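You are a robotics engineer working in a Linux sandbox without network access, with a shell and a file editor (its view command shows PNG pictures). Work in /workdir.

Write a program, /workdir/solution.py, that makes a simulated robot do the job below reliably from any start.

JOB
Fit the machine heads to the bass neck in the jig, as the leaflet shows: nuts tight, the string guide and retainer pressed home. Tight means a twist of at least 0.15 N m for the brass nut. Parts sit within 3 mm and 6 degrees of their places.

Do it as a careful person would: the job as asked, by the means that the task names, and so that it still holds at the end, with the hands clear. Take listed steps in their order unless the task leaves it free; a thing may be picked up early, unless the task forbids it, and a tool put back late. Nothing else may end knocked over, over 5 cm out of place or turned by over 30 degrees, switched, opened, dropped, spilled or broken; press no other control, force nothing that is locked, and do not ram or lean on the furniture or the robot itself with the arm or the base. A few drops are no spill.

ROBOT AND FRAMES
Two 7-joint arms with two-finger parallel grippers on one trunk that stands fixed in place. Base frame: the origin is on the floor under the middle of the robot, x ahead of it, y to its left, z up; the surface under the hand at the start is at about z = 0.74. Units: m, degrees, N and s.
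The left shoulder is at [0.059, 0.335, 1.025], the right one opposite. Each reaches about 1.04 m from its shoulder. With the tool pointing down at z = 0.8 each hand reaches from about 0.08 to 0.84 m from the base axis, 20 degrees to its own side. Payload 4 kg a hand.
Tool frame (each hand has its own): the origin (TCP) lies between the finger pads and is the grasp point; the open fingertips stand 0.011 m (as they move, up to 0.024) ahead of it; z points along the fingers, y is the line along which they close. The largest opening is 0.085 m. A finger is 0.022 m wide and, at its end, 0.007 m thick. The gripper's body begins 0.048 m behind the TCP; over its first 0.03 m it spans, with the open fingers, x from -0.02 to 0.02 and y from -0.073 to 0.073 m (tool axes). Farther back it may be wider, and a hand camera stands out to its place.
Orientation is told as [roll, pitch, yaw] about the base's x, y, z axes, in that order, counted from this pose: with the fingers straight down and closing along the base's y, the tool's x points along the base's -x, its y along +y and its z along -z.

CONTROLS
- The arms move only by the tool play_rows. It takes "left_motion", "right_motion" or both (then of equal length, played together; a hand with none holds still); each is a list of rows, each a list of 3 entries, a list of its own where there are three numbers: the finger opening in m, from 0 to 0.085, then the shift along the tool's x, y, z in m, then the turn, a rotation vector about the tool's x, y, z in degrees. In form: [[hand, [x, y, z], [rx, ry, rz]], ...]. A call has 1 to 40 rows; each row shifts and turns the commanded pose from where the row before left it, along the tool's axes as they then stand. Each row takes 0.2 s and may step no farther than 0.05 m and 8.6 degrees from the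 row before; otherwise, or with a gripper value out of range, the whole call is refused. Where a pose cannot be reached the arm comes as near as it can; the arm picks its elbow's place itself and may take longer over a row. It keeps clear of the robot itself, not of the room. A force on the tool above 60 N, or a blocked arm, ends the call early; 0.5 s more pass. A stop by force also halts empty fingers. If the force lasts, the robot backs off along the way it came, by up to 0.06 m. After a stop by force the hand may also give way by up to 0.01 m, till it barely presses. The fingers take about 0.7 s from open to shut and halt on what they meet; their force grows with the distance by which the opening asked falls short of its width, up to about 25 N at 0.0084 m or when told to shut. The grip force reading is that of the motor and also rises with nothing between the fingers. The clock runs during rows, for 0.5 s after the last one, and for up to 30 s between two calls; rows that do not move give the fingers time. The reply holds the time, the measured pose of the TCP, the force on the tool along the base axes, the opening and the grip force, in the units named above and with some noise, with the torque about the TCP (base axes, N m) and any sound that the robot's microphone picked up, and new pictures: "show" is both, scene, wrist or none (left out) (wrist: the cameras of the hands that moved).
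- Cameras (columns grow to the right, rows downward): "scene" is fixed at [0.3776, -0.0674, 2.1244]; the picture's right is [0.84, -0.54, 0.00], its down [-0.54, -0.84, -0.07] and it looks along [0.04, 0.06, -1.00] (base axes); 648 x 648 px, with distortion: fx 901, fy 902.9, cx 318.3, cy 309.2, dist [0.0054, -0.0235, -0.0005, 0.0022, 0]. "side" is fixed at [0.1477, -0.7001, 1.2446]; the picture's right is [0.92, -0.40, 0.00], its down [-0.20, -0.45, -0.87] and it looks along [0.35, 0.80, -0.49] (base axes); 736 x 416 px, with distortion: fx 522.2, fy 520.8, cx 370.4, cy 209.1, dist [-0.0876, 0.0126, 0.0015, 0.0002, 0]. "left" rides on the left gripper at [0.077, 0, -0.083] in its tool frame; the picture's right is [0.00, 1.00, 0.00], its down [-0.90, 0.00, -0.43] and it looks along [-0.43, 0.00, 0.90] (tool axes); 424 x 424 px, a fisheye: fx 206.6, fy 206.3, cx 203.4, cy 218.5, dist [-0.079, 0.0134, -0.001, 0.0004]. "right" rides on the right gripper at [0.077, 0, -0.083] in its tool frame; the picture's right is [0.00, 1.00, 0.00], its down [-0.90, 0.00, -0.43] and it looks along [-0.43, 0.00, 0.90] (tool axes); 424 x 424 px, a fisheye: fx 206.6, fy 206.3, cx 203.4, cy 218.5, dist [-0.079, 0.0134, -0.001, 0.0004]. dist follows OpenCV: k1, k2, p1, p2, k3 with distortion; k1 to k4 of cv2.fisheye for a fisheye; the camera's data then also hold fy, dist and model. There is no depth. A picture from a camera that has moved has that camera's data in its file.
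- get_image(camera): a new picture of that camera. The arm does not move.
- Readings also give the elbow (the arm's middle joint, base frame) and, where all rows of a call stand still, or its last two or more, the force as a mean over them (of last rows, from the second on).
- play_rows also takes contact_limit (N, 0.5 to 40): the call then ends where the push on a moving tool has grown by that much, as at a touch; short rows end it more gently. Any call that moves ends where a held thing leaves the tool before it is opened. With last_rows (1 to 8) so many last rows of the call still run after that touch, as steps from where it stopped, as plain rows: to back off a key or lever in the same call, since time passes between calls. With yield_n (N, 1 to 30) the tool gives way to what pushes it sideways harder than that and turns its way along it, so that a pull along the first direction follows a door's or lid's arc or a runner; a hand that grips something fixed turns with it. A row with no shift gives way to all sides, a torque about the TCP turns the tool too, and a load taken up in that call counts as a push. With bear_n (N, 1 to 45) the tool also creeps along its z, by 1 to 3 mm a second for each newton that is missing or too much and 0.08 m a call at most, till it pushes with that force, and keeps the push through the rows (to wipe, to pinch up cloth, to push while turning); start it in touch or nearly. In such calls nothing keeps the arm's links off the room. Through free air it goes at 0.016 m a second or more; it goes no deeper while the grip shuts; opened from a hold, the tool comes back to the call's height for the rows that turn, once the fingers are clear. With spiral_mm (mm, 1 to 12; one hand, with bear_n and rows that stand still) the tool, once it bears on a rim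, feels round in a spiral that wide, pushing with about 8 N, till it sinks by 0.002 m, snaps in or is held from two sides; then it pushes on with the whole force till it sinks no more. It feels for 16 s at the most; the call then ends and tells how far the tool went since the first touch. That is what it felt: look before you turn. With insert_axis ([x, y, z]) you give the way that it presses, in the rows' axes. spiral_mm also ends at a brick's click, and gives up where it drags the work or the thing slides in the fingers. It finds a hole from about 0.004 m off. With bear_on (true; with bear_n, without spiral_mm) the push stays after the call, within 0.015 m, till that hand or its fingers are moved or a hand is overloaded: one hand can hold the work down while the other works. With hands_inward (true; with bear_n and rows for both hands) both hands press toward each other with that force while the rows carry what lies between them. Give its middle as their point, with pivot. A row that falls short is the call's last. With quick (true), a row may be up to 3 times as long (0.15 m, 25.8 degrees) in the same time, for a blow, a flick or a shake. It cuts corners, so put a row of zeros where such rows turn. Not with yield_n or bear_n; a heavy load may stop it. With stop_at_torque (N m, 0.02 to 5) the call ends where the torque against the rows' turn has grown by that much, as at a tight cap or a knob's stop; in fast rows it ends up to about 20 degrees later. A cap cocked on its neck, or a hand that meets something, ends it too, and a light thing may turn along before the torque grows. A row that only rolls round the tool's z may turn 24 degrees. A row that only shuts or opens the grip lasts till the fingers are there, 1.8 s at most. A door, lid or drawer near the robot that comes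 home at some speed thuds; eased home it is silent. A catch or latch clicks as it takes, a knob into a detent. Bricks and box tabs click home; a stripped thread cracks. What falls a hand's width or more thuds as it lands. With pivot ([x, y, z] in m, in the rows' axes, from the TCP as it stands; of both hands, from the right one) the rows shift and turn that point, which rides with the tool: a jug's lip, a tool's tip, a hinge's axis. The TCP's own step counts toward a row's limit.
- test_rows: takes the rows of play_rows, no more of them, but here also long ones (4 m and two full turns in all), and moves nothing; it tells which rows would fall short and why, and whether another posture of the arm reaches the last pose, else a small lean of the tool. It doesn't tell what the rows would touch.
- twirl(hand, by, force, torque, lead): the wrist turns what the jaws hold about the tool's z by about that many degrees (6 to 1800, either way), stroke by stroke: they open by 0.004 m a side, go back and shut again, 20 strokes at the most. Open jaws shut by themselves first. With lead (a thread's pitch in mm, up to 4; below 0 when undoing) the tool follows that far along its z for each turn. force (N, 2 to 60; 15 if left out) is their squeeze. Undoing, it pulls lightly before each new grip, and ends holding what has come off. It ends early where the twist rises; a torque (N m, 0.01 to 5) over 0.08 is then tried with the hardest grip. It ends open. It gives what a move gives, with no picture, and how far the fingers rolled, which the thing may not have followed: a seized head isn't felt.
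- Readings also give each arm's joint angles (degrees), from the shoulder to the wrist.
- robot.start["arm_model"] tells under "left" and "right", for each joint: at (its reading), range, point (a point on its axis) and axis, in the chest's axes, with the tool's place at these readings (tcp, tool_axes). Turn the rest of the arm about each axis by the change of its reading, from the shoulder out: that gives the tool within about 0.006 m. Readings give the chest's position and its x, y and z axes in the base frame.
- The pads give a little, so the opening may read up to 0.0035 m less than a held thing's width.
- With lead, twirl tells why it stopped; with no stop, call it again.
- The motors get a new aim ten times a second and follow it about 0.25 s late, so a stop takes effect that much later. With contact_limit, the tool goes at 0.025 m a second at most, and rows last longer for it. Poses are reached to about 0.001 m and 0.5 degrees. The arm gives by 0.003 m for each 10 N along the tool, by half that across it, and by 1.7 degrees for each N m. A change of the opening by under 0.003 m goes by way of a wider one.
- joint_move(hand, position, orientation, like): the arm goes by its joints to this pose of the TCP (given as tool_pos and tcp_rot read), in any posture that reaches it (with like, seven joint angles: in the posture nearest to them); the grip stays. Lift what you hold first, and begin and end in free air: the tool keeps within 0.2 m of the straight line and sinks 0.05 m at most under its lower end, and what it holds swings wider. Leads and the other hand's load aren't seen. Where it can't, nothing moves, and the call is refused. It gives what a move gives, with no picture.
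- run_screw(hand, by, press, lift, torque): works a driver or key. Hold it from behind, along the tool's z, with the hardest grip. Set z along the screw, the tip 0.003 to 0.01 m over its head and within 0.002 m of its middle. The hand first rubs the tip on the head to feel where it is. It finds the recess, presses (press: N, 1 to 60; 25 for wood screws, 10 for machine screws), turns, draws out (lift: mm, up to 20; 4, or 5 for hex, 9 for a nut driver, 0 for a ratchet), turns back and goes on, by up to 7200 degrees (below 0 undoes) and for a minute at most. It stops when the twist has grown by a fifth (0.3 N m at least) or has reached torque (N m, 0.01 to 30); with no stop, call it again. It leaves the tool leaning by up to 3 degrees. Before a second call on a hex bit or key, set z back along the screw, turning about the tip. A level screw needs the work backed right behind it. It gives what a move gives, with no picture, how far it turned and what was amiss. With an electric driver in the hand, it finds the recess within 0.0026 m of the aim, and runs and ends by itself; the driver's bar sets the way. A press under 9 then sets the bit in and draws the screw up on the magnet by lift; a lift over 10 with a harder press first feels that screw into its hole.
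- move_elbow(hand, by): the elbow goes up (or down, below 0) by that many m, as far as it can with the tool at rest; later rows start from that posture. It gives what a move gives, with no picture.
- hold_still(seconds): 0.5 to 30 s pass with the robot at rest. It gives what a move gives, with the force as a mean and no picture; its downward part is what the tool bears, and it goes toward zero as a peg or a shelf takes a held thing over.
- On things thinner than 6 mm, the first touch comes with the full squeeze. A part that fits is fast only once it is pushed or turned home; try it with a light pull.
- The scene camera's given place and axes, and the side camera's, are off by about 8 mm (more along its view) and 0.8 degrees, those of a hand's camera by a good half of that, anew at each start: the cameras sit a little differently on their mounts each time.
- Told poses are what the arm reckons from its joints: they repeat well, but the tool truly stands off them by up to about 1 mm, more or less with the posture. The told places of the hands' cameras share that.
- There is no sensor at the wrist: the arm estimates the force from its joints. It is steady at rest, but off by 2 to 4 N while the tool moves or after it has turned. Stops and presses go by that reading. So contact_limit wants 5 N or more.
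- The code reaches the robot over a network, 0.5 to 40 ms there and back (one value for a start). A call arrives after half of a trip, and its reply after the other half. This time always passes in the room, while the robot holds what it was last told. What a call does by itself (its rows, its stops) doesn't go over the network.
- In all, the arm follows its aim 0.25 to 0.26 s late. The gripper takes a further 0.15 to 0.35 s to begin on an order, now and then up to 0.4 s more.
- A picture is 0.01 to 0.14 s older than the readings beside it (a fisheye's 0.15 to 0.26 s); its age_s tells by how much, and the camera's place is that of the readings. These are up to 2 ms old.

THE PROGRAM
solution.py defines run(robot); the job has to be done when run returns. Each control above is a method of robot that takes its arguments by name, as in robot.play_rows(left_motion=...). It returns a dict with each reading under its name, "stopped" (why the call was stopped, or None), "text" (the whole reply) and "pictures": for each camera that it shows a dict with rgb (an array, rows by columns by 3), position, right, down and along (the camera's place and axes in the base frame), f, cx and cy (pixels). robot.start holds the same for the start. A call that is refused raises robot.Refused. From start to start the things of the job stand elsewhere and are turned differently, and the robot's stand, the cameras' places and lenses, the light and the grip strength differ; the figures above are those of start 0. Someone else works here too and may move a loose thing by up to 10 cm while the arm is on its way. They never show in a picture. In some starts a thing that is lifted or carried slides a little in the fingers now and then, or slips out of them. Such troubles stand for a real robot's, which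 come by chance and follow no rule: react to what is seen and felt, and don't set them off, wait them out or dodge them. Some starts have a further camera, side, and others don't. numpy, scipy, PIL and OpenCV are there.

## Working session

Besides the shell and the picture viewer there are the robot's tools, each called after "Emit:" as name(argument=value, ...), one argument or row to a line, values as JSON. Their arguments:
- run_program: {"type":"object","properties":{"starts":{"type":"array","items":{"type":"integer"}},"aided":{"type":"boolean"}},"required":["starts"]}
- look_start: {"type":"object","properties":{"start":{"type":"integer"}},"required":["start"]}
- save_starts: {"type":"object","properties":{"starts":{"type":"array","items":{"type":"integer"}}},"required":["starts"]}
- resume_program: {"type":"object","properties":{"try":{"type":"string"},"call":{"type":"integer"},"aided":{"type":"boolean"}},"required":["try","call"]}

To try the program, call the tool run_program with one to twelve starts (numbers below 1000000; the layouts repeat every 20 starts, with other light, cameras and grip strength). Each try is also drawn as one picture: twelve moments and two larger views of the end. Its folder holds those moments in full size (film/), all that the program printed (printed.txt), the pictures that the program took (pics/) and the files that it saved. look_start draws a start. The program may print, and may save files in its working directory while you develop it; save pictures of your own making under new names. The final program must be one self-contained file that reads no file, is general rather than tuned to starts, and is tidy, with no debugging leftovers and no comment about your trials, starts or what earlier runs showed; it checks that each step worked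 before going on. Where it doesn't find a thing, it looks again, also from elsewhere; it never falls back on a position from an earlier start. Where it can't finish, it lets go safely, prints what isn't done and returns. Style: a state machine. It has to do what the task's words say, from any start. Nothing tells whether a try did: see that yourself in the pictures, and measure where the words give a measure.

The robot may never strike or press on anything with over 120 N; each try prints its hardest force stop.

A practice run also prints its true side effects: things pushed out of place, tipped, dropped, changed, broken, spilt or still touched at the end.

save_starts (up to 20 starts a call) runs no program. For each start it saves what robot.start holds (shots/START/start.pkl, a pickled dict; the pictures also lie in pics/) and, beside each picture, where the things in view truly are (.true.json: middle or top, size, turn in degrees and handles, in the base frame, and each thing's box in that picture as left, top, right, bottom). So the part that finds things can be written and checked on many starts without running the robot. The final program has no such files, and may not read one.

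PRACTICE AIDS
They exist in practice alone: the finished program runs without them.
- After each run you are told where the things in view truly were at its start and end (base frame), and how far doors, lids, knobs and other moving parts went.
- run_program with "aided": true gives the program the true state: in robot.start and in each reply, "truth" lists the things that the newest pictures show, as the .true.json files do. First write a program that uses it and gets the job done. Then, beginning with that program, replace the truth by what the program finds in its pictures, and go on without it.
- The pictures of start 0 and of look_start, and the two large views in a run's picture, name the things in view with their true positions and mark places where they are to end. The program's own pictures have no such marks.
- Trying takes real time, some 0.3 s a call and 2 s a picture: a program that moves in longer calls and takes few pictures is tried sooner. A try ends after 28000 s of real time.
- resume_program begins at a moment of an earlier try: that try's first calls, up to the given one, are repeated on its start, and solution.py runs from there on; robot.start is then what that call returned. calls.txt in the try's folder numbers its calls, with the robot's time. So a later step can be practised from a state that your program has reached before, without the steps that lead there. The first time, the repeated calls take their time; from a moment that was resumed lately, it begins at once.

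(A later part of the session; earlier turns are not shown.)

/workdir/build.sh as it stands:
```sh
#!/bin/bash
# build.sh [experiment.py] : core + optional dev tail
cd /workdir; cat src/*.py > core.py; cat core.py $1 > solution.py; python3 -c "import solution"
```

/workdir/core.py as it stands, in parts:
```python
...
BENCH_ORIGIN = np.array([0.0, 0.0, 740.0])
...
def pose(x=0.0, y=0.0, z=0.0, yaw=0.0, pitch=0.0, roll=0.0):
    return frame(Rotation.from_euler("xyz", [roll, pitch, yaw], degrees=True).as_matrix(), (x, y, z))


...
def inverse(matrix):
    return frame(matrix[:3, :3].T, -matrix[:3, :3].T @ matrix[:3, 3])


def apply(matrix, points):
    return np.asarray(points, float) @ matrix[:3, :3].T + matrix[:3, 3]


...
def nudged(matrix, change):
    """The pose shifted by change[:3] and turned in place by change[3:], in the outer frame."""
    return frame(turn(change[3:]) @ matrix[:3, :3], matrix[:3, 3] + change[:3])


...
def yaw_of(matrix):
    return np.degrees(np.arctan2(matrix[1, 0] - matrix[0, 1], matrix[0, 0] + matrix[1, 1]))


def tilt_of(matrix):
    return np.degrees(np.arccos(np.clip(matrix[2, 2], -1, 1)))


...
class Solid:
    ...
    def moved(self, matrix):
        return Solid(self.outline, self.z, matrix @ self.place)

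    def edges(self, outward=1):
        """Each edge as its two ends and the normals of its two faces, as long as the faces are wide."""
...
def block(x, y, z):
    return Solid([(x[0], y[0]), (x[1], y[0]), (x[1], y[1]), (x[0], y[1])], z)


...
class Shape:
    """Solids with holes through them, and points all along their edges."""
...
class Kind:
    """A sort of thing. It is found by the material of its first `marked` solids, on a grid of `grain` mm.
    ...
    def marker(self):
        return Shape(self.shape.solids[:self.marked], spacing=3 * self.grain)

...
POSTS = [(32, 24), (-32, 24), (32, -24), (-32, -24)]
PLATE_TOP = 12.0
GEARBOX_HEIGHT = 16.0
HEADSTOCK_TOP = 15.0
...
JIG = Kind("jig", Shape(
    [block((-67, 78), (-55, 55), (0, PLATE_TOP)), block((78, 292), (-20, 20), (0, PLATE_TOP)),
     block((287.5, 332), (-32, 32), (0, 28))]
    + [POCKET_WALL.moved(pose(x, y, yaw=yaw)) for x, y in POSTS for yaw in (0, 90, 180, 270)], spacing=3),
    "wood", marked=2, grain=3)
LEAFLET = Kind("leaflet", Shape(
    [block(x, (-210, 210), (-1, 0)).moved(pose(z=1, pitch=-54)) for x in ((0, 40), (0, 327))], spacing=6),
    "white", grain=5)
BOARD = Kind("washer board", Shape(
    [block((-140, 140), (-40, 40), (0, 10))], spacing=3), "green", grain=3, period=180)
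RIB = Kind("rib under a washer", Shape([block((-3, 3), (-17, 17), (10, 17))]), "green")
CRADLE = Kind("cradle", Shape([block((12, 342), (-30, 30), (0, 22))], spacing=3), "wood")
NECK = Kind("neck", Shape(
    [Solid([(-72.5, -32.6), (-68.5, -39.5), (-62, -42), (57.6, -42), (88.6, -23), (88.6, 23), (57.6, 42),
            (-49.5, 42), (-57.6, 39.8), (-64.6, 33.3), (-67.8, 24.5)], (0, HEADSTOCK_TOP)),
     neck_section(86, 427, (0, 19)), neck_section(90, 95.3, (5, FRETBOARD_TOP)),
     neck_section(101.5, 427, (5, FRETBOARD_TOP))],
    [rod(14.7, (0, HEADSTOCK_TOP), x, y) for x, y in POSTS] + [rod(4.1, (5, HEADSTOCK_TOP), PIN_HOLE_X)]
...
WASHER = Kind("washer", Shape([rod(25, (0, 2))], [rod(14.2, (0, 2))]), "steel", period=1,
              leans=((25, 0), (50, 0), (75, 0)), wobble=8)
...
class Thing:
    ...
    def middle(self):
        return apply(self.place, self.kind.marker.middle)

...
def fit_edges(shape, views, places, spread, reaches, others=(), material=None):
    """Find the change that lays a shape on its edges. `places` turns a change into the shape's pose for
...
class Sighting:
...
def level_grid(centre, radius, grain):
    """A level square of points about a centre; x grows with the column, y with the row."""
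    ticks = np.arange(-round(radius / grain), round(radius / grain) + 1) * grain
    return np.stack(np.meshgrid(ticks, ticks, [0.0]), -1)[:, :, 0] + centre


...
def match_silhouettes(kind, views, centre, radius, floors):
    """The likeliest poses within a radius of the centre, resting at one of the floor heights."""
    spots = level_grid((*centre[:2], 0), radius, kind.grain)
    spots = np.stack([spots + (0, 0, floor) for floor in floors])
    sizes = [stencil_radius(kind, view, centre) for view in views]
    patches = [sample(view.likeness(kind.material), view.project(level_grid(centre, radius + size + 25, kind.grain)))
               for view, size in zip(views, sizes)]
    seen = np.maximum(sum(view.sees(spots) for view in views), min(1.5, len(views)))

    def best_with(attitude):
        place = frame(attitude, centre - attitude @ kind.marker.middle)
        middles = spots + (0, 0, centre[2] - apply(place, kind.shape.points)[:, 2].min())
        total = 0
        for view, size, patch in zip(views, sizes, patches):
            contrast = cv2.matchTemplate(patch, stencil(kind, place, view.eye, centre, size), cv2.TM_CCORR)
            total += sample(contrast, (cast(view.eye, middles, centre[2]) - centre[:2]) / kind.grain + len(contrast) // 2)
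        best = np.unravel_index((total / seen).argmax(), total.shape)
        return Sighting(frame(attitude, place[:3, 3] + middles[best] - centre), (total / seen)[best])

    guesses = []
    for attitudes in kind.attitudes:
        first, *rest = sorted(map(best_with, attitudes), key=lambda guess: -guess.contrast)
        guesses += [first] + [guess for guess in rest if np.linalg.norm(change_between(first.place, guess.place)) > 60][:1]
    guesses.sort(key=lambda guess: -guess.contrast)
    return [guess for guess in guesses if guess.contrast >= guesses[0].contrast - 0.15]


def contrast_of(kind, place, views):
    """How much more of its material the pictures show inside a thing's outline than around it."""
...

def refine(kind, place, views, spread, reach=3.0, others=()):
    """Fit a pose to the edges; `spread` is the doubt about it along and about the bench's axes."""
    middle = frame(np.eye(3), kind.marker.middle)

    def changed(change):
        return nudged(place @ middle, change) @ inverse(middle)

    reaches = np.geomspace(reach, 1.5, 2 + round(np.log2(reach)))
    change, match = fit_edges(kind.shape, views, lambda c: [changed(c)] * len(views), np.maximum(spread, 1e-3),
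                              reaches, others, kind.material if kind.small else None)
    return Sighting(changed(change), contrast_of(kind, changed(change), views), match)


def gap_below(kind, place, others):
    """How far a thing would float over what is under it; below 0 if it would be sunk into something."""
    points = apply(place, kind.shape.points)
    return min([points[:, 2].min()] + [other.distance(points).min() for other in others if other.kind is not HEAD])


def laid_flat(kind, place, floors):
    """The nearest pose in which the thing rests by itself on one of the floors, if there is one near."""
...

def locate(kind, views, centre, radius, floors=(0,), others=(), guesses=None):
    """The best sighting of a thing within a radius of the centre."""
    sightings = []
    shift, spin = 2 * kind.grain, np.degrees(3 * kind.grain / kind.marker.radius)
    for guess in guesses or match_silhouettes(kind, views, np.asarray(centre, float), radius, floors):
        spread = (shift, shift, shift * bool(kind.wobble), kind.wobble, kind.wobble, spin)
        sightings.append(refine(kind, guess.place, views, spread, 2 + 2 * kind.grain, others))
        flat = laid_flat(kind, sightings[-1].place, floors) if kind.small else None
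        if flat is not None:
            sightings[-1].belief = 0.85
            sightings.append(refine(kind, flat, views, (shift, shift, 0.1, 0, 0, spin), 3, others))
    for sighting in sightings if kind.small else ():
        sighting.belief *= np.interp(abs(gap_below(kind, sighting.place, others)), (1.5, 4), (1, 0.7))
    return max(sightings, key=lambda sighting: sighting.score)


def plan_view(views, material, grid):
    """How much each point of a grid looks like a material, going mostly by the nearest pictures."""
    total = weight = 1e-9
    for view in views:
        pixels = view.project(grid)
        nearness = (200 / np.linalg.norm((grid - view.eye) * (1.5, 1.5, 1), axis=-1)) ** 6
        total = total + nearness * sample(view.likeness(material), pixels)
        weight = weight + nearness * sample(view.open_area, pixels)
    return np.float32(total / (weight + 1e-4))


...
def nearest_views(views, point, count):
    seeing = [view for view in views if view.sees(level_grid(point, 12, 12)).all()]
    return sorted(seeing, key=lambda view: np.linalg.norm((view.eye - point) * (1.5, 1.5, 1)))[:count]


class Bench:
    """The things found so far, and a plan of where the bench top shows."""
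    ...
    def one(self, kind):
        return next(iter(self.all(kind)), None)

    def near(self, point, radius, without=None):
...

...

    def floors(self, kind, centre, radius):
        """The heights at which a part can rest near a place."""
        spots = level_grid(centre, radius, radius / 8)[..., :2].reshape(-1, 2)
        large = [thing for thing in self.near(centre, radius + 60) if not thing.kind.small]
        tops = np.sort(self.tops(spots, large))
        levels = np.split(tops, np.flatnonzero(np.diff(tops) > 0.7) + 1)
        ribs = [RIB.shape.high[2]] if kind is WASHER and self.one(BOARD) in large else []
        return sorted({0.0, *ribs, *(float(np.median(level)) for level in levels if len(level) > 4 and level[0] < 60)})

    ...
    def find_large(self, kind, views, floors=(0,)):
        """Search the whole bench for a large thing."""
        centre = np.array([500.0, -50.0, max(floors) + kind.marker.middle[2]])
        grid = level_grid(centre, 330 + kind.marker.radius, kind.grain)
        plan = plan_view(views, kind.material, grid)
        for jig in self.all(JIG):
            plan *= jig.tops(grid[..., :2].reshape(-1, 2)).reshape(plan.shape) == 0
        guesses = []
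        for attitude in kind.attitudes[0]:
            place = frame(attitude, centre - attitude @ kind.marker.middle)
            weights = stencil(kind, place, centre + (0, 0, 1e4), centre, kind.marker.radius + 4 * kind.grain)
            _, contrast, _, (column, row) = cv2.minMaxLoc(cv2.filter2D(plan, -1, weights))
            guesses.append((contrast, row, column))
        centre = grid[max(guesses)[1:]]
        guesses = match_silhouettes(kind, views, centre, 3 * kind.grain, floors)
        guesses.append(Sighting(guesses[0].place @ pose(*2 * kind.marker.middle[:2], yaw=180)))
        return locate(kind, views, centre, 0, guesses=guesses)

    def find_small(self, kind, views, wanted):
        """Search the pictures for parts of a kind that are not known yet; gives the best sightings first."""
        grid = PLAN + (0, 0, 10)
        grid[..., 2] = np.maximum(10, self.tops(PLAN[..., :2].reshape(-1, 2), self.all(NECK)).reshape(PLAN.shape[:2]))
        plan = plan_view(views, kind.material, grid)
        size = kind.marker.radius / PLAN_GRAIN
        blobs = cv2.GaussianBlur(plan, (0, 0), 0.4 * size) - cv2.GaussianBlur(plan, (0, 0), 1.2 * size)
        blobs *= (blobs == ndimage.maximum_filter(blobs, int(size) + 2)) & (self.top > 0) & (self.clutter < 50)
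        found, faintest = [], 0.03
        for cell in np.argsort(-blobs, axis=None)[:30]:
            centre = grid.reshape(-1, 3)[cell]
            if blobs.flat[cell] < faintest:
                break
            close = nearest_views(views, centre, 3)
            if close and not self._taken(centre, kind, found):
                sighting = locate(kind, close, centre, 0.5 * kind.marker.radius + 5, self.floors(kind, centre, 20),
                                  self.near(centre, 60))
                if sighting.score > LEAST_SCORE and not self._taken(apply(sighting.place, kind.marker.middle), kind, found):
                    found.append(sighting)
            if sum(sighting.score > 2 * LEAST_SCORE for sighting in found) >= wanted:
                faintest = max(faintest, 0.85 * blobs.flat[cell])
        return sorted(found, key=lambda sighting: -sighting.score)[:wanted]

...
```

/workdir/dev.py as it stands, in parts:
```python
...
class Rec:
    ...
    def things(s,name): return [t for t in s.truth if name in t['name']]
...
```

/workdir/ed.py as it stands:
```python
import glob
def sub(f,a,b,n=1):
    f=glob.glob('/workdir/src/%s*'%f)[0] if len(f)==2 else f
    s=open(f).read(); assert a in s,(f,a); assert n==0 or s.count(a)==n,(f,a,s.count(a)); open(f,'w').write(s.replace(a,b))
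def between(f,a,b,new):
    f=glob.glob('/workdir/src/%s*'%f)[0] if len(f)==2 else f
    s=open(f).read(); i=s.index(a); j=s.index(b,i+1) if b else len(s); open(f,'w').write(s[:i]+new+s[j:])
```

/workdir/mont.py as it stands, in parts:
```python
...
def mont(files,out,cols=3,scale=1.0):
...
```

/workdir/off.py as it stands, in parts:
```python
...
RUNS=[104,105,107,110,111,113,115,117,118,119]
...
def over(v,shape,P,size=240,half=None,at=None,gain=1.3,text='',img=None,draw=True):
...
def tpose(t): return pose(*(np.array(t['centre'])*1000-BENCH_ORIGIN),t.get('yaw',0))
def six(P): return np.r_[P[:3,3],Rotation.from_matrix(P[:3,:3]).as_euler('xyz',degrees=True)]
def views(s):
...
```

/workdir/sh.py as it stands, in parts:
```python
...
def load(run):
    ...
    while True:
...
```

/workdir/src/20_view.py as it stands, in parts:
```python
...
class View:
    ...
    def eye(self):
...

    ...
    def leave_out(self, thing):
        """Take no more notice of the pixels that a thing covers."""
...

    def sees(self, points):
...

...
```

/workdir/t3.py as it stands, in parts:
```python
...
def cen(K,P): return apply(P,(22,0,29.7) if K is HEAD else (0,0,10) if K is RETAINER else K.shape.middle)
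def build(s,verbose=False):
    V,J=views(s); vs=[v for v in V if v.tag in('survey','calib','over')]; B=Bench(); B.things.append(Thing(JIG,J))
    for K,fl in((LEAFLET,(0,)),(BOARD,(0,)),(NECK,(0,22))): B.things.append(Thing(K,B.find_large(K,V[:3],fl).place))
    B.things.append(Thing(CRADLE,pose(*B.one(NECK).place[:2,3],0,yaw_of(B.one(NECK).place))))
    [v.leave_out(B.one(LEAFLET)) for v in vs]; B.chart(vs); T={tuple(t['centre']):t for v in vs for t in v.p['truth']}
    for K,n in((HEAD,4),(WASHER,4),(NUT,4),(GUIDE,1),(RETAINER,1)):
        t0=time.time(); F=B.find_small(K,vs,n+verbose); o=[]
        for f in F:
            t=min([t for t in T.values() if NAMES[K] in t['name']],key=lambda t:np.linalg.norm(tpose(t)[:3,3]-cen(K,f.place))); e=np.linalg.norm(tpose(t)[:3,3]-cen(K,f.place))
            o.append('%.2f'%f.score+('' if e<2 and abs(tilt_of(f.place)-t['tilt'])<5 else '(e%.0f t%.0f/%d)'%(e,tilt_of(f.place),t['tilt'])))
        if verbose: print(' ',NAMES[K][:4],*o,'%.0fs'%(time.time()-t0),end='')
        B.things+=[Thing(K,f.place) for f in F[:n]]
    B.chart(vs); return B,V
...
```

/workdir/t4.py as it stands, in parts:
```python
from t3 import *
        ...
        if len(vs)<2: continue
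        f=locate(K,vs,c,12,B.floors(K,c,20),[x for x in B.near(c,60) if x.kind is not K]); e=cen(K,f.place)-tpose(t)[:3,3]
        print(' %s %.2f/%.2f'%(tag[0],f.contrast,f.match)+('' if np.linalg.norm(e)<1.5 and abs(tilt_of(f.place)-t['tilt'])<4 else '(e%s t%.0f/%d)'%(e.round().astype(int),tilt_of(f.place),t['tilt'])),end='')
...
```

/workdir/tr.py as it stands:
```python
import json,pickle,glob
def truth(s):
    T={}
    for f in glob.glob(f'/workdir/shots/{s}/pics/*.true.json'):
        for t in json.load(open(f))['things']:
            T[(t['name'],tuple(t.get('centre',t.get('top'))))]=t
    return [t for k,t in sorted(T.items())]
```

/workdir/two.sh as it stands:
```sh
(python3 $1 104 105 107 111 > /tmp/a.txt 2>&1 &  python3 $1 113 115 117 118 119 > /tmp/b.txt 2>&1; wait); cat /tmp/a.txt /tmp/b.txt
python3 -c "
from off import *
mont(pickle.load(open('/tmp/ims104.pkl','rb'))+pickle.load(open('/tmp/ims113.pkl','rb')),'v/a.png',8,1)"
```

```bash
cd /workdir && grep -h "STEP" runs/011_start20/log.txt runs/012_start20/log.txt | cut -c1-200; grep -h twirl runs/007_start20/log.txt runs/008_start20/log.txt runs/009_start20/log.txt runs/011_start20/log.txt | sed 's/ F\[.*w\([0-9.]*\)\/[^ ]* q\[[^]]*\]/ w\1/' | cut -c1-330 | head -30
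```

```text
STEP 7 nut 23.0 M 0.09 bias 0.22 diff -0.13 lag 0.1/0.2 w 20.8
STEP 14 nut 16.0 M 0.19 bias 0.10 diff 0.09 lag 0.3/0.3 w 20.8
STEP 21 nut 9.0 M 0.12 bias 0.13 diff -0.01 lag 0.1/0.3 w 20.8
STEP 28 nut 2.0 M 0.05 bias 0.10 diff -0.05 lag 0.4/0.4 w 20.8
STEP 35 nut -5.0 M 0.03 bias 0.01 diff 0.02 lag 0.0/0.1 w 20.8
STEP 42 nut -12.0 M -0.03 bias -0.01 diff -0.02 lag 0.1/0.3 w 20.8
STEP 49 nut -19.0 M 0.08 bias -0.02 diff 0.10 lag 0.2/0.1 w 20.8
STEP 56 nut -26.0 M 0.07 bias -0.06 diff 0.13 lag 0.1/0.3 w 20.8
STEP 63 nut -33.0 M -0.06 bias -0.12 diff 0.06 lag 0.3/0.1 w 20.8
STEP 70 nut -39.0 M -0.03 bias -0.24 diff 0.21 lag 0.2/0.2 w 21.1
STEP 77 nut -46.0 M -0.13 bias -0.24 diff 0.11 lag 0.3/0.0 w 21.1
STEP 84 nut -52.0 M 0.06 bias -0.14 diff 0.20 lag 0.3/0.2 w 21.1
STEP 91 nut -52.0 M -0.04 bias -0.26 diff 0.22 lag 0.3/0.0 w 22.4
STEP 98 nut -56.0 M -0.13 bias -0.27 diff 0.14 lag 0.4/0.1 w 22.8
STEP 105 nut -59.0 M -0.13 bias -0.25 diff 0.12 lag 0.5/0.0 w 23.1
STEP 112 nut -60.0 M -0.18 bias -0.39 diff 0.21 lag 0.2/0.1 w 24.1
STEP 119 nut -60.0 M -0.18 bias -0.39 diff 0.21 lag 0.5/0.4 w 24.1
STEP 126 nut -60.0 M -0.37 bias -0.36 diff -0.01 lag 0.2/0.1 w 24.1
STEP 133 nut -60.0 M -0.45 bias -0.46 diff 0.01 lag -0.0/0.0 w 23.8
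STEP 140 nut -60.0 M -0.49 bias -0.36 diff -0.13 lag -0.0/0.1 w 22.8
STEP 147 nut -60.0 M -0.66 bias -0.46 diff -0.20 lag -0.1/0.2 w 21.5
STEP 154 nut -62.0 M -0.28 bias -0.44 diff 0.16 lag 0.5/-0.1 w 21.1
STEP twirl {'name': 'brass nut', 'centre': [0.461, 0.101, 0.788], 'size': [0.021, 0.024, 0.008], 'yaw': -62.0, 'tilt': 0, 'foot_top_z': [0.784, 0.792]}
STEP low 7.0 [(-33.0, 20.8), (-71.0, 21.1), (-83.0, 24.1), (-90.0, 21.5)]
STEP high -30.0 [(-51.0, 23.8), (-52.0, 21.1), (-53.0, 24.1), (-53.0, 23.8)]
STEP fast 16.0 [(-24.0, 21.1), (-59.0, 22.1), (-70.0, 24.1), (-73.0, 22.8)]
STEP bear -56.0 [(-82.0, 23.1), (-82.0, 22.1), (-85.0, 24.1), (-86.0, 22.8)]
STEP mid -74.0 [(-76.0, 24.1), (-76.0, 23.8), (-76.0, 21.1), (-77.0, 24.1)]
  #30 327s r twirl twirl[('by', 360), ('force', 15), ('torque', 0.25), ('lead', 2)] p[460.9, 101.2, 75.3] r[-0.4, -0.2, 149.8] w36.0 fingers rolled: 360.0 strokes: 3
  #33 360s r twirl twirl[('by', 360), ('force', 15), ('torque', 0.25), ('lead', 2)] p[460.7, 101.1, 73.7] r[-0.5, -0.2, 149.8] w37.3 fingers rolled: 360.0 strokes: 4
  #36 393s r twirl twirl[('by', 360), ('force', 15), ('torque', 0.25), ('lead', 2)] p[461.1, 100.7, 72.9] r[-0.9, -0.2, 149.3] w37.3 fingers rolled: 360.0 strokes: 4
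  #39 426s r twirl twirl[('by', 360), ('force', 15), ('torque', 0.25), ('lead', 2)] p[461.0, 100.7, 72.1] r[-1.2, 0.0, 148.8] w37.3 fingers rolled: 360.0 strokes: 4
  #42 459s r twirl twirl[('by', 360), ('force', 15), ('torque', 0.25), ('lead', 2)] p[460.9, 100.7, 73.3] r[-1.6, -0.3, 148.7] w37.3 fingers rolled: 360.0 strokes: 4
  #45 492s r twirl twirl[('by', 360), ('force', 15), ('torque', 0.25), ('lead', 2)] p[460.1, 100.7, 72.3] r[-2.4, -0.1, 148.5] w36.3 fingers rolled: 360.0 strokes: 4
  #72 502s r twirl twirl[('by', 180), ('force', 25), ('torque', 0.25)] p[461.4, 101.2, 69.4] r[0.1, 0.1, 27.0] w32.3 fingers rolled: 2.0 strokes: 2 stopped: the twist at the wrist rose to the torque asked for
STEP twirl {'name': 'brass nut', 'centre': [0.461, 0.101, 0.788], 'size': [0.021, 0.024, 0.008], 'yaw': -62.0, 'tilt': 0, 'foot_top_z': [0.784, 0.792]}
```

```bash
cd /workdir && ls runs/012_start20 runs/012_start20/* | head -50; cat runs/012_start20/printed.txt | head; time sh two.sh t4.py
```

```text
runs/012_start20/calls.txt
runs/012_start20/film.png
runs/012_start20/log.txt
runs/012_start20/printed.txt
runs/012_start20/shots.pkl
runs/012_start20/solution.py

runs/012_start20:
calls.txt
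film
film.png
log.txt
pics
printed.txt
shots.pkl
solution.py

runs/012_start20/film:
00_411s.png
01_434s.png
02_458s.png
03_483s.png
04_509s.png
05_538s.png
06_566s.png
07_597s.png
08_630s.png
09_663s.png
10_698s.png
11_730s.png

runs/012_start20/pics:
487_left.json
487_left.png
488_right.json
488_right.png
492_right.json
492_right.png
495_right.json
495_right.png
497_right.json
497_right.png
500_right.json
500_right.png
502_right.json
502_right.png
504_right.json
504_right.png
507_right.json
507_right.png
104  mach 0.37 0.35 0.33 0.33 19s  wash 0.52 0.50 0.46 0.44 0.18(e551 t56/0) 4s  nut 0.60 0.50 0.42 0.28 4s  guid 0.46 3s  reta 0.32 0.16(e957 t63/0) 8s
    close r 0.67/0.64 n 0.75/0.85 n 0.74/0.62 n 0.72/0.72 w 0.82/0.76(e[0 0 2] t46/0) n 0.73/0.78 h 0.76/0.51 h 0.72/0.45 h 0.65/0.45 h 0.72/0.41 g 0.73/0.75
105  mach 0.37 0.35 0.35 0.27 18s  wash 0.41 0.38(e3 t21/0) 0.35(e3 t13/0) 0.34(e3 t12/0) 0.31(e497 t50/0) 2s  nut 0.55 0.46 0.44 0.41 4s  guid 0.47 3s  reta 0.26 8s
    close r 0.64/0.59 n 0.71/0.84 n 0.74/0.90 n 0.73/0.71 w 0.82/0.77(e[-2 -1  2] t43/0) n 0.76/0.84 h 0.77/0.46 h 0.78/0.45 h 0.73/0.51 h 0.67/0.50 g 0.73/0.83
107  mach 0.34 0.33 0.33 0.31 22s  wash 0.45(e2 t22/0) 0.45 0.40 0.38 0.20(e537 t55/0) 4s  nut 0.49(e3 t0/0) 0.38 0.34(e3 t57/34) 0.28 4s  guid 0.37 3s  reta 0.18 0.16(e780 t63/0) 8s
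    close r 0.63/0.58 n 0.58/0.66 n 0.66/0.73 n 0.61/0.60(e[-1  0 -5] t0/34) w 0.84/0.84(e[-1  1  2] t47/0) n 0.69/0.55(e[ 0  0 -2] t56/54) h 0.78/0.46 h 0.80/0.49 h 0.79/0.45 h 0.71/0.42 g 0.76/0.79
111  mach 0.37 0.37 0.33 22s  wash 0.46 0.46 0.43 0.41 0.23(e241 t84/0) 4s  nut 0.64 0.44 0.39 0.32 4s  guid 0.65 4s  reta 0.36 10s
    close r 0.65/0.80 n 0.68/0.88 n 0.64/0.72 n 0.75/0.82 n 0.72/0.83 w 0.81/0.76(e[ 1  0 -2] t18/0) h 0.80/0.45 h 0.76/0.45 h 0.81/0.49 h 0.74/0.50 g 0.76/0.83
113  mach 0.33 0.32 0.27 0.26 18s  wash 0.41 0.34 0.33(e2 t23/0) 0.27 0.23(e497 t50/0) 3s  nut 0.58(e3 t0/0) 0.54 0.41 0.19 3s  guid 0.30 3s  reta 0.23 7s
    close r 0.60/0.61 n 0.72/0.71 n 0.69/0.75 w 0.70/0.66(e[  4  -4 -12] t23/0) n 0.74/0.75 n 0.72/0.87 h 0.80/0.47 h 0.79/0.41 h 0.69/0.42 h 0.72/0.45
115  mach 0.41 0.35 0.33 0.33 18s  wash 0.52 0.51 0.50 0.41 0.24(e557 t50/0) 3s  nut 0.59 0.51 0.43 0.43 4s  guid 0.25 4s  reta 0.35 0.17(e847 t63/0) 8s
    close r 0.58/0.70 n 0.74/0.83 n 0.70/0.83 w 0.83/0.80(e[-1  0  2] t45/0) n 0.71/0.84 n 0.72/0.81 h 0.80/0.48 h 0.81/0.46 h 0.73/0.47 h 0.71/0.45 g 0.68/0.77
117  mach 0.37 0.32 0.32 0.27 22s  wash 0.44 0.42 0.41 0.38 0.17(e523 t48/0) 2s  nut 0.45 0.41 0.40 0.30 3s  guid 0.35 3s  reta 0.40 7s
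    close r 0.69/0.66 n 0.73/0.88 n 0.68/0.80 n 0.71/0.70(e[ 2 -1  0] t0/0) w 0.82/0.78(e[0 0 2] t44/0) n 0.71/0.62 h 0.77/0.45 h 0.66/0.42 h 0.81/0.46 h 0.74/0.36(e[2 0 0] t0/0) g 0.75/0.87
118  mach 0.31 0.30 0.29 0.24 21s  wash 0.44 0.42 0.40 0.37 0.19(e332 t76/0) 3s  nut 0.40(e1 t59/53) 0.31 0.19(e8 t26/0) 0.17(e6 t30/0) 3s  guid 0.40 4s  reta 0.28 0.17(e700 t90/0) 8s
    close r 0.68/0.67 n 0.66/0.88(e[0 2 0] t0/0) n 0.68/0.83 n 0.79/0.54 n 0.67/0.85(e[1 2 0] t0/0) h 0.73/0.39(e[1 1 0] t0/0) w 0.83/0.83(e[-1  2  2] t46/0) h 0.77/0.44 h 0.78/0.41 h 0.73/0.45 g 0.79/0.86
119  mach 0.41 0.40 0.35 0.29 23s  wash 0.44(e2 t21/0) 0.42 0.39 0.38 0.32(e496 t50/0) 2s  nut 0.53 0.48 0.40 0.40 4s  guid 0.48 4s  reta 0.38 0.15(e589 t63/0) 9s
    close r 0.71/0.76 n 0.74/0.80 n 0.70/0.62 n 0.74/0.72 w 0.83/0.83(e[-1  1  2] t45/0) n 0.68/0.77 h 0.80/0.45 h 0.79/0.41 h 0.81/0.54 h 0.63/0.50 g 0.75/0.84
real	3m48.970s
user	6m47.208s
sys	0m7.408s
```

```bash
cd /workdir && cat > t6.py <<'E'
from t3 import *
from tr import truth
for s in RUNS:
    V,J=views(s); B=Bench(); B.things.append(Thing(JIG,J)); vs=[v for v in V if v.tag in('survey','calib','over')]
    P=B.find_large(BOARD,V[:3]).place; f=refine(BOARD,P,nearest_views(vs,P[:3,3],4),(3,3,0,0,0,1),4); P=f.place
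    Lf=B.find_large(LEAFLET,V[:3]).place
    W=np.array([apply(inverse(P),tpose(t)[:3,3]) for t in truth(s%20) if t['name']=='washer'])
    print(s,np.sort(W[:,0]).round(1),W[:,1].round(1),'yaw board %.1f jig %.1f leaflet %.1f'%(yaw_of(P),yaw_of(J),yaw_of(Lf)),'%.2f'%f.match)
E
python3 t6.py; python3 -c "
from core import *
import pickle
for k in range(20):
    s=pickle.load(open(f'shots/{k}/start.pkl','rb')); print(k,[(np.array(s[h+'_tool_pos'])*1000-BENCH_ORIGIN).round().astype(int).tolist()+[round(s[h+'_tcp_rot'][2]),round(s[h+'_joint angles'][6])] for h in('left','right')],end='; ')
"
```

```text
104 [-42.   12.1  65.1 119.2] [-19.8 -20.2 -20.6 -21. ] yaw board 87.2 jig -89.8 leaflet -0.4 0.74
105 [-121.  -67.  -13.   41.] [22.5 22.3 22.  21.8] yaw board -90.2 jig -90.1 leaflet 0.6 0.66
107 [-42.3  11.7  65.7 119.7] [-20.4 -20.7 -21.  -21.3] yaw board 90.3 jig -89.9 leaflet 0.5 0.65
110 [-42.1  11.9  65.9 119.9] [-21.8 -21.8 -21.7 -21.7] yaw board 90.0 jig -90.1 leaflet 1.8 0.62
111 [-42.   12.   66.1 120. ] [-20.7 -21.1 -21.5 -20.9] yaw board 89.4 jig -90.1 leaflet -0.6 0.73
113 [-124.1  -70.2  -16.3   37.7] [11.7  9.3  6.8  4.4] yaw board -92.6 jig -90.0 leaflet -0.1 0.28
115 [-41.8  12.4  66.6 119.9] [-21.5 -21.6 -21.6 -21.7] yaw board 84.7 jig -90.0 leaflet 0.7 0.80
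117 [-121.3  -67.4  -13.4   40.5] [19.7 16.8 14.9 13. ] yaw board -93.1 jig -90.0 leaflet -0.4 0.41
118 [-42.3  11.7  65.6 119.6] [-2.6 -1.7 -0.8  0.1] yaw board 89.0 jig -90.0 leaflet -0.7 0.35
119 [-41.4  12.6  66.6 120.6] [-21.4 -21.5 -21.5 -21.6] yaw board 90.1 jig -90.0 leaflet -1.6 0.61
0 [[500, 213, 277, 0, 150], [447, -106, 324, 0, 142]]; 1 [[457, 51, 275, 0, 139], [508, -373, 324, 0, -150]]; 2 [[474, 265, 345, 0, 156], [426, -172, 352, 0, 141]]; 3 [[491, 232, 308, 0, 150], [428, -170, 349, 0, 141]]; 4 [[489, 237, 288, 0, 159], [504, -204, 289, 0, 144]]; 5 [[482, 251, 249, 0, 158], [426, -173, 334, 0, 144]]; 6 [[521, 155, 295, 0, 143], [450, -304, 301, 0, 137]]; 7 [[491, 231, 282, 0, 156], [509, -192, 307, 0, 143]]; 8 [[439, 136, 304, 0, 140], [546, -307, 246, 0, 146]]; 9 [[441, 132, 312, 0, 141], [493, -303, 278, 0, 151]]; 10 [[433, 153, 348, 0, 145], [493, -229, 257, 0, 145]]; 11 [[523, 147, 284, 0, 145], [484, -247, 310, 0, 145]]; 12 [[478, 259, 315, 0, 150], [462, -584, 298, 0, -133]]; 13 [[473, 266, 271, 0, 158], [436, -147, 330, 0, 142]]; 14 [[535, 94, 256, 0, 144], [480, -254, 334, 0, 144]]; 15 [[474, 266, 301, 0, 141], [499, -214, 290, 0, 140]]; 16 [[496, 222, 264, 0, 149], [529, -124, 281, 0, 141]]; 17 [[427, 171, 334, 0, 150], [514, -174, 262, 0, 140]]; 18 [[541, 58, 340, 0, 145], [464, -422, 346, 0, -150]]; 19 [[482, 251, 287, 0, 159], [492, -231, 273, 0, 140]]; 
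```

```bash
cd /workdir && cat > t6.py <<'E'
from t3 import *
from tr import truth
ims=[]
for s in (115,113,117,118):
    V,J=views(s); B=Bench(); B.things.append(Thing(JIG,J)); vs=[v for v in V if v.tag in('survey','calib','over')]
    P=B.find_large(BOARD,V[:3]).place
    W=np.array(sorted([tpose(t)[:3,3] for t in truth(s%20) if t['name']=='washer'],key=lambda p:p[1])); d=W[-1]-W[0]
    Q=pose(*W.mean(0)[:2],0,np.degrees(np.arctan2(d[1],d[0])))@pose(-39,21.5)
    v=nearest_views(vs,P[:3,3],4)[0]
    ims.append(over(v,BOARD.shape,Q,330,text=str(s)))
mont(ims,'v/a.png',4,1)
E
python3 t6.py
```

```text
(no output)
```

View /workdir/v/a.png

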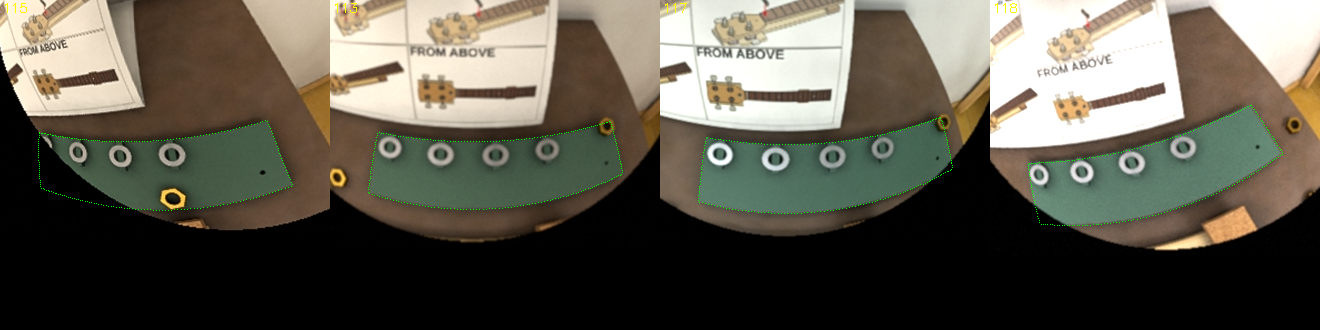

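```bash
cd /workdir && cat > t6.py <<'E'
from t3 import *
from tr import truth
ims=[]
for s in (113,117,118):
    V,J=views(s); B=Bench(); B.things.append(Thing(JIG,J)); vs=[v for v in V if v.tag in('survey','calib','over')]
    f=B.find_large(BOARD,V[:3]); P=f.place
    W=np.array(sorted([tpose(t)[:3,3] for t in truth(s%20) if t['name']=='washer'],key=lambda p:p[1])); d=W[-1]-W[0]
    Q=pose(*W.mean(0)[:2],0,np.degrees(np.arctan2(d[1],d[0])))@pose(-39,21.5)
    print(s,six(P),six(Q),f.contrast,f.match)
    for v in V[:1]+nearest_views(vs,P[:3,3],4):
        g=refine(BOARD,Q,[v],(3,3,0,0,0,1),4); print('   ',v.cam,v.tag,six(g.place)-six(Q),'%.2f'%g.match)
    ims.append(over(V[0],BOARD.shape,P,330,text=str(s)))
mont(ims,'v/a.png',4,1)
E
python3 t6.py
```

```text
113 [ 645.69 -144.99    0.      0.      0.    -91.92] [ 634.5 -140.     0.     0.     0.    90. ] 0.5264696478843689 0.34197031306614
    right over [ 2.14 -2.83  0.   -0.    0.   -0.14] 0.41
    right survey [ 0.23 -0.92 -0.    0.    0.   -0.36] 0.80
    right survey [ 0.71 -1.94  0.   -0.    0.   -0.14] 0.70
    right survey [ 1.02 -0.95  0.   -0.   -0.   -0.3 ] 0.58
    right over [ 0.54 -2.62  0.   -0.    0.   -0.21] 0.48
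117 [ 682.78 -168.19    0.      0.      0.    -93.54] [ 677.77 -168.73    0.      0.      0.     89.29] 0.6966981887817383 0.3795694828784069
    right over [ 1.34  1.06  0.   -0.   -0.   -0.18] 0.62
    right survey [ 0.27 -0.16 -0.    0.    0.    0.05] 0.91
    right survey [-0.67  0.43 -0.    0.   -0.   -0.05] 0.67
    right survey [ 0.74  0.01  0.   -0.   -0.   -0.07] 0.67
    left calib [ 0.61 -1.12  0.   -0.   -0.   -0.11] 0.67
118 [ 699.16 -289.67    0.     -0.     -0.     88.89] [ 684.5 -290.     0.     0.     0.    90. ] 0.4175560176372528 0.43050499146746474
    right over [ 1.13  0.95  0.   -0.    0.    0.17] 0.57
    right survey [ 1.33  1.56 -0.    0.   -0.    0.09] 0.89
    right survey [ 0.65  0.1  -0.    0.   -0.    0.06] 0.79
    left calib [ 0.48 -0.34 -0.    0.    0.   -0.02] 0.67
    right calib [ 0.23  1.33 -0.   -0.    0.    0.01] 0.58
```

```bash
cd /workdir && cat > /tmp/e.py <<'E'
from ed import *
between('25','BOARD = Kind(','CRADLE =','''BOARD = Kind("washer board", Shape(
    [block((-140, 140), (-40, 40), (0, 10))] + [block((-3, 3), (-17, 17), (-7, 0)).moved(rib) for rib in RIBS],
    spacing=3), "green", grain=3, period=180)
''')
sub('25','PLATE_TOP = 12.0\n','RIBS = [pose(x, -21.5, 17) for x in (-42, 12, 66, 120)]\nPLATE_TOP = 12.0\n')
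sub('40','''        ribs = [RIB.shape.high[2]] if kind is WASHER and self.one(BOARD) in large else []
        return sorted({0.0, *ribs, *(float''','''        return sorted({0.0, *(float''')
sub('40','def floors(self, kind, centre, radius)','def floors(self, centre, radius)')
sub('40','self.floors(kind, centre, 20)','self.floors(centre, 20)')
between('40','        guesses = match_silhouettes(kind, views, centre, 3 * kind.grain, floors)','    def find_small','''        views = sorted(views, key=lambda view: -view.sees(level_grid(centre, 120, 20)).mean())[:5]
        guesses = match_silhouettes(kind, views, centre, 3 * kind.grain, floors)
        guesses.append(Sighting(guesses[0].place @ pose(*2 * kind.marker.middle[:2], yaw=180)))
        return locate(kind, views, centre, 0, guesses=[locate(kind, views, centre, 0, guesses=guesses)])

''')
sub('t4.py','B.floors(K,c,20)','B.floors(c,20)')
sub('t3.py',"""    for K,fl in((LEAFLET,(0,)),(BOARD,(0,)),(NECK,(0,22))): B.things.append(Thing(K,B.find_large(K,V[:3],fl).place))
""","""    B.things.append(Thing(LEAFLET,B.find_large(LEAFLET,V[:3]).place)); [v.leave_out(B.one(LEAFLET)) for v in vs]
    for K,fl in((BOARD,(0,)),(NECK,(0,22))): B.things.append(Thing(K,B.find_large(K,vs,fl).place))
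    b=B.one(BOARD); b.place=max((b.place,b.place@pose(yaw=180)),key=lambda p:sum(contrast_of(WASHER,p@r,vs) for r in RIBS))
""")
E
python3 - < /tmp/e.py && ./build.sh && cat > t6.py <<'E'
from t3 import *
from tr import truth
for s in RUNS:
    V,J=views(s); B=Bench(); B.things.append(Thing(JIG,J)); vs=[v for v in V if v.tag in('survey','calib','over')]
    B.things.append(Thing(LEAFLET,B.find_large(LEAFLET,V[:3]).place)); [v.leave_out(B.one(LEAFLET)) for v in vs]
    t0=time.time(); f=B.find_large(BOARD,vs); P=max((f.place,f.place@pose(yaw=180)),key=lambda p:sum(contrast_of(WASHER,p@r,vs) for r in RIBS))
    W=np.array(sorted([tpose(t)[:3,3] for t in truth(s%20) if t['name']=='washer'],key=lambda p:p[1])); d=W[-1]-W[0]
    Q=pose(*W.mean(0)[:2],0,np.degrees(np.arctan2(d[1],d[0])))@pose(-39,21.5)
    g=B.find_large(NECK,vs,(0,22,45)); t=[t for t in truth(s%20) if 'bass' in t['name']][0]
    print(s,(six(P)-six(Q))[[0,1,5]],'%.2f %.2f'%(f.contrast,f.match),'neck',cen(NECK,g.place)-tpose(t)[:3,3],'%.1f %.1f | %.2f %.2f %.0fs'%(yaw_of(g.place)-t['yaw'],tilt_of(g.place),g.contrast,g.match,time.time()-t0))
E
python3 t6.py
```

```text
104 [ 1.3  -0.04  0.77] 0.80 0.54 neck [0.47 2.08 0.58] 0.5 0.1 | 0.80 0.72 4s
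105 [-0.78 -1.62 -0.29] 0.79 0.57 neck [-5.77  0.55 -4.51] -1.7 1.6 | 0.68 0.51 4s
107 [-0.04  0.25  0.27] 0.76 0.44 neck [0.9  2.36 0.06] -0.1 0.7 | 0.80 0.74 4s
110 [-1.3   0.01  0.21] 0.77 0.48 neck [-4.66  1.6  -2.19] -1.3 1.3 | 0.64 0.53 4s
111 [0.23 0.17 0.2 ] 0.76 0.52 neck [-0.09  2.27  0.66] -0.2 0.1 | 0.80 0.62 4s
113 [ 0.74 -3.27 -0.16] 0.76 0.50 neck [-10.28   0.6   -1.27] -2.9 1.2 | 0.65 0.34 4s
115 [-0.47 -0.37  0.08] 0.75 0.51 neck [8.74 3.08 8.81] 3.1 2.6 | 0.65 0.43 4s
117 [-0.05  0.42  0.2 ] 0.74 0.54 neck [-0.7   1.37  0.38] 0.4 0.4 | 0.80 0.67 4s
118 [0.78 1.37 0.21] 0.76 0.50 neck [-16.22   3.62  27.81] -3.7 6.9 | 0.66 0.34 4s
119 [-1.23 -0.42  0.12] 0.80 0.53 neck [-0.01  2.13  0.28] -0.1 0.2 | 0.82 0.74 4s
```

```bash
cd /workdir && cat > /tmp/e.py <<'E'
from ed import *
sub('35','''    guesses.sort(key=lambda guess: -guess.contrast)
    return [guess for guess in guesses if guess.contrast >= guesses[0].contrast - 0.15]
''','''    least = max(guess.contrast for guess in guesses) - 0.15
    return [guess.place @ pose(yaw=yaw) for guess in guesses if guess.contrast >= least
            for yaw in ((0,) if kind.small else (0, -2, 2, -4, 4))]
''')
between('35','def refine(','def gap_below','''def refine(kind, place, views, spread, reach=3.0, others=(), about=None):
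    """Fit a pose to the edges. `spread` is the doubt about it along and about the axes of the frame
    `about`; by default those are the bench's axes through the thing's middle."""
    if about is None:
        about = pose(*apply(place, kind.marker.middle))

    def changed(change):
        return about @ nudged(np.eye(4), change) @ inverse(about) @ place

    reaches = np.geomspace(reach, 1.5, 2 + round(np.log2(reach)))
    change, match = fit_edges(kind.shape, views, lambda c: [changed(c)] * len(views), np.maximum(spread, 1e-3),
                              reaches, others, kind.material if kind.small else None)
    return Sighting(changed(change), contrast_of(kind, changed(change), views), match)


''')
between('35','def locate(','def plan_view','''def best_fit(kind, views, guesses, floors, others=()):
    """The best sighting that any of the guessed poses leads to."""
    sightings = []
    shift, spin = 2 * kind.grain, np.degrees(3 * kind.grain / kind.marker.radius)
    for guess in guesses:
        spread = (shift, shift, shift * bool(kind.wobble), kind.wobble, kind.wobble, spin)
        sightings.append(refine(kind, guess, views, spread, 2 + 2 * kind.grain, others))
        flat = laid_flat(kind, sightings[-1].place, floors)
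        if flat is not None:
            sightings[-1].belief = 0.85
            sightings.append(refine(kind, flat, views, (shift, shift, 0.1, 0, 0, spin), 1 + 2 * kind.grain, others))
    for sighting in sightings if kind.small else ():
        sighting.belief *= np.interp(abs(gap_below(kind, sighting.place, others)), (1.5, 4), (1, 0.7))
    return max(sightings, key=lambda sighting: sighting.score)


''')
between('40','        guesses = match_silhouettes(kind, views, centre, 3 * kind.grain, floors)','    def find_small','''        guesses = match_silhouettes(kind, views, centre, 3 * kind.grain, floors)
        half_turn = pose(*2 * kind.marker.middle[:2], yaw=180)
        return best_fit(kind, views, guesses + [guess @ half_turn for guess in guesses], floors)

    def locate(self, kind, views, centre, radius, known=None):
        """The best sighting of a part within a radius of the centre, where it may be known already."""
        floors = self.floors(centre, 20, known)
        guesses = match_silhouettes(kind, views, centre, radius, floors) + ([known.place] if known else [])
        return best_fit(kind, views, guesses, floors, self.near(centre, 60, known))

''')
sub('40','''locate(kind, close, centre, 0.5 * kind.marker.radius + 5, self.floors(centre, 20),
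                                  self.near(centre, 60))''','''self.locate(kind, close, centre, 0.5 * kind.marker.radius + 5)''')
sub('40','def floors(self, centre, radius)','def floors(self, centre, radius, without=None)')
sub('40','self.near(centre, radius + 60)','self.near(centre, radius + 60, without)')
sub('t4.py','f=locate(K,vs,c,12,B.floors(c,20),[x for x in B.near(c,60) if x.kind is not K])','f=best_fit(K,vs,match_silhouettes(K,vs,c,12,B.floors(c,20)),B.floors(c,20),[x for x in B.near(c,60) if x.kind is not K])')
E
python3 - < /tmp/e.py && ./build.sh && python3 t6.py
```

```text
104 [ 1.27 -0.04  0.78] 0.80 0.54 neck [0.45 2.12 0.54] 0.5 0.0 | 0.80 0.71 10s
105 [-0.78 -1.63 -0.29] 0.79 0.57 neck [-0.69  0.88  0.56] -0.2 0.0 | 0.70 0.71 10s
107 [-0.05  0.25  0.28] 0.76 0.44 neck [0.95 2.38 0.51] -0.1 0.0 | 0.80 0.73 9s
110 [-1.31  0.01  0.21] 0.77 0.48 neck [-0.71  1.55  0.55] 0.1 0.0 | 0.64 0.64 9s
111 [0.23 0.17 0.2 ] 0.76 0.52 neck [-0.06  2.3   0.54] -0.1 0.0 | 0.80 0.62 9s
113 [ 0.75 -3.3  -0.16] 0.76 0.50 neck [-0.32  1.25  0.51] 0.1 0.0 | 0.69 0.54 10s
115 [-0.47 -0.37  0.08] 0.74 0.51 neck [-0.09  1.47  0.6 ] 0.1 0.0 | 0.70 0.72 9s
117 [-0.04  0.42  0.2 ] 0.74 0.54 neck [-0.7   1.42  0.51] 0.4 0.0 | 0.80 0.66 9s
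118 [0.77 1.36 0.2 ] 0.76 0.50 neck [-1.23  3.57 10.32] 0.6 11.0 | 0.66 0.36 9s
119 [-1.23 -0.42  0.12] 0.80 0.53 neck [-0.04  2.18  0.46] -0.1 0.0 | 0.82 0.74 10s
```

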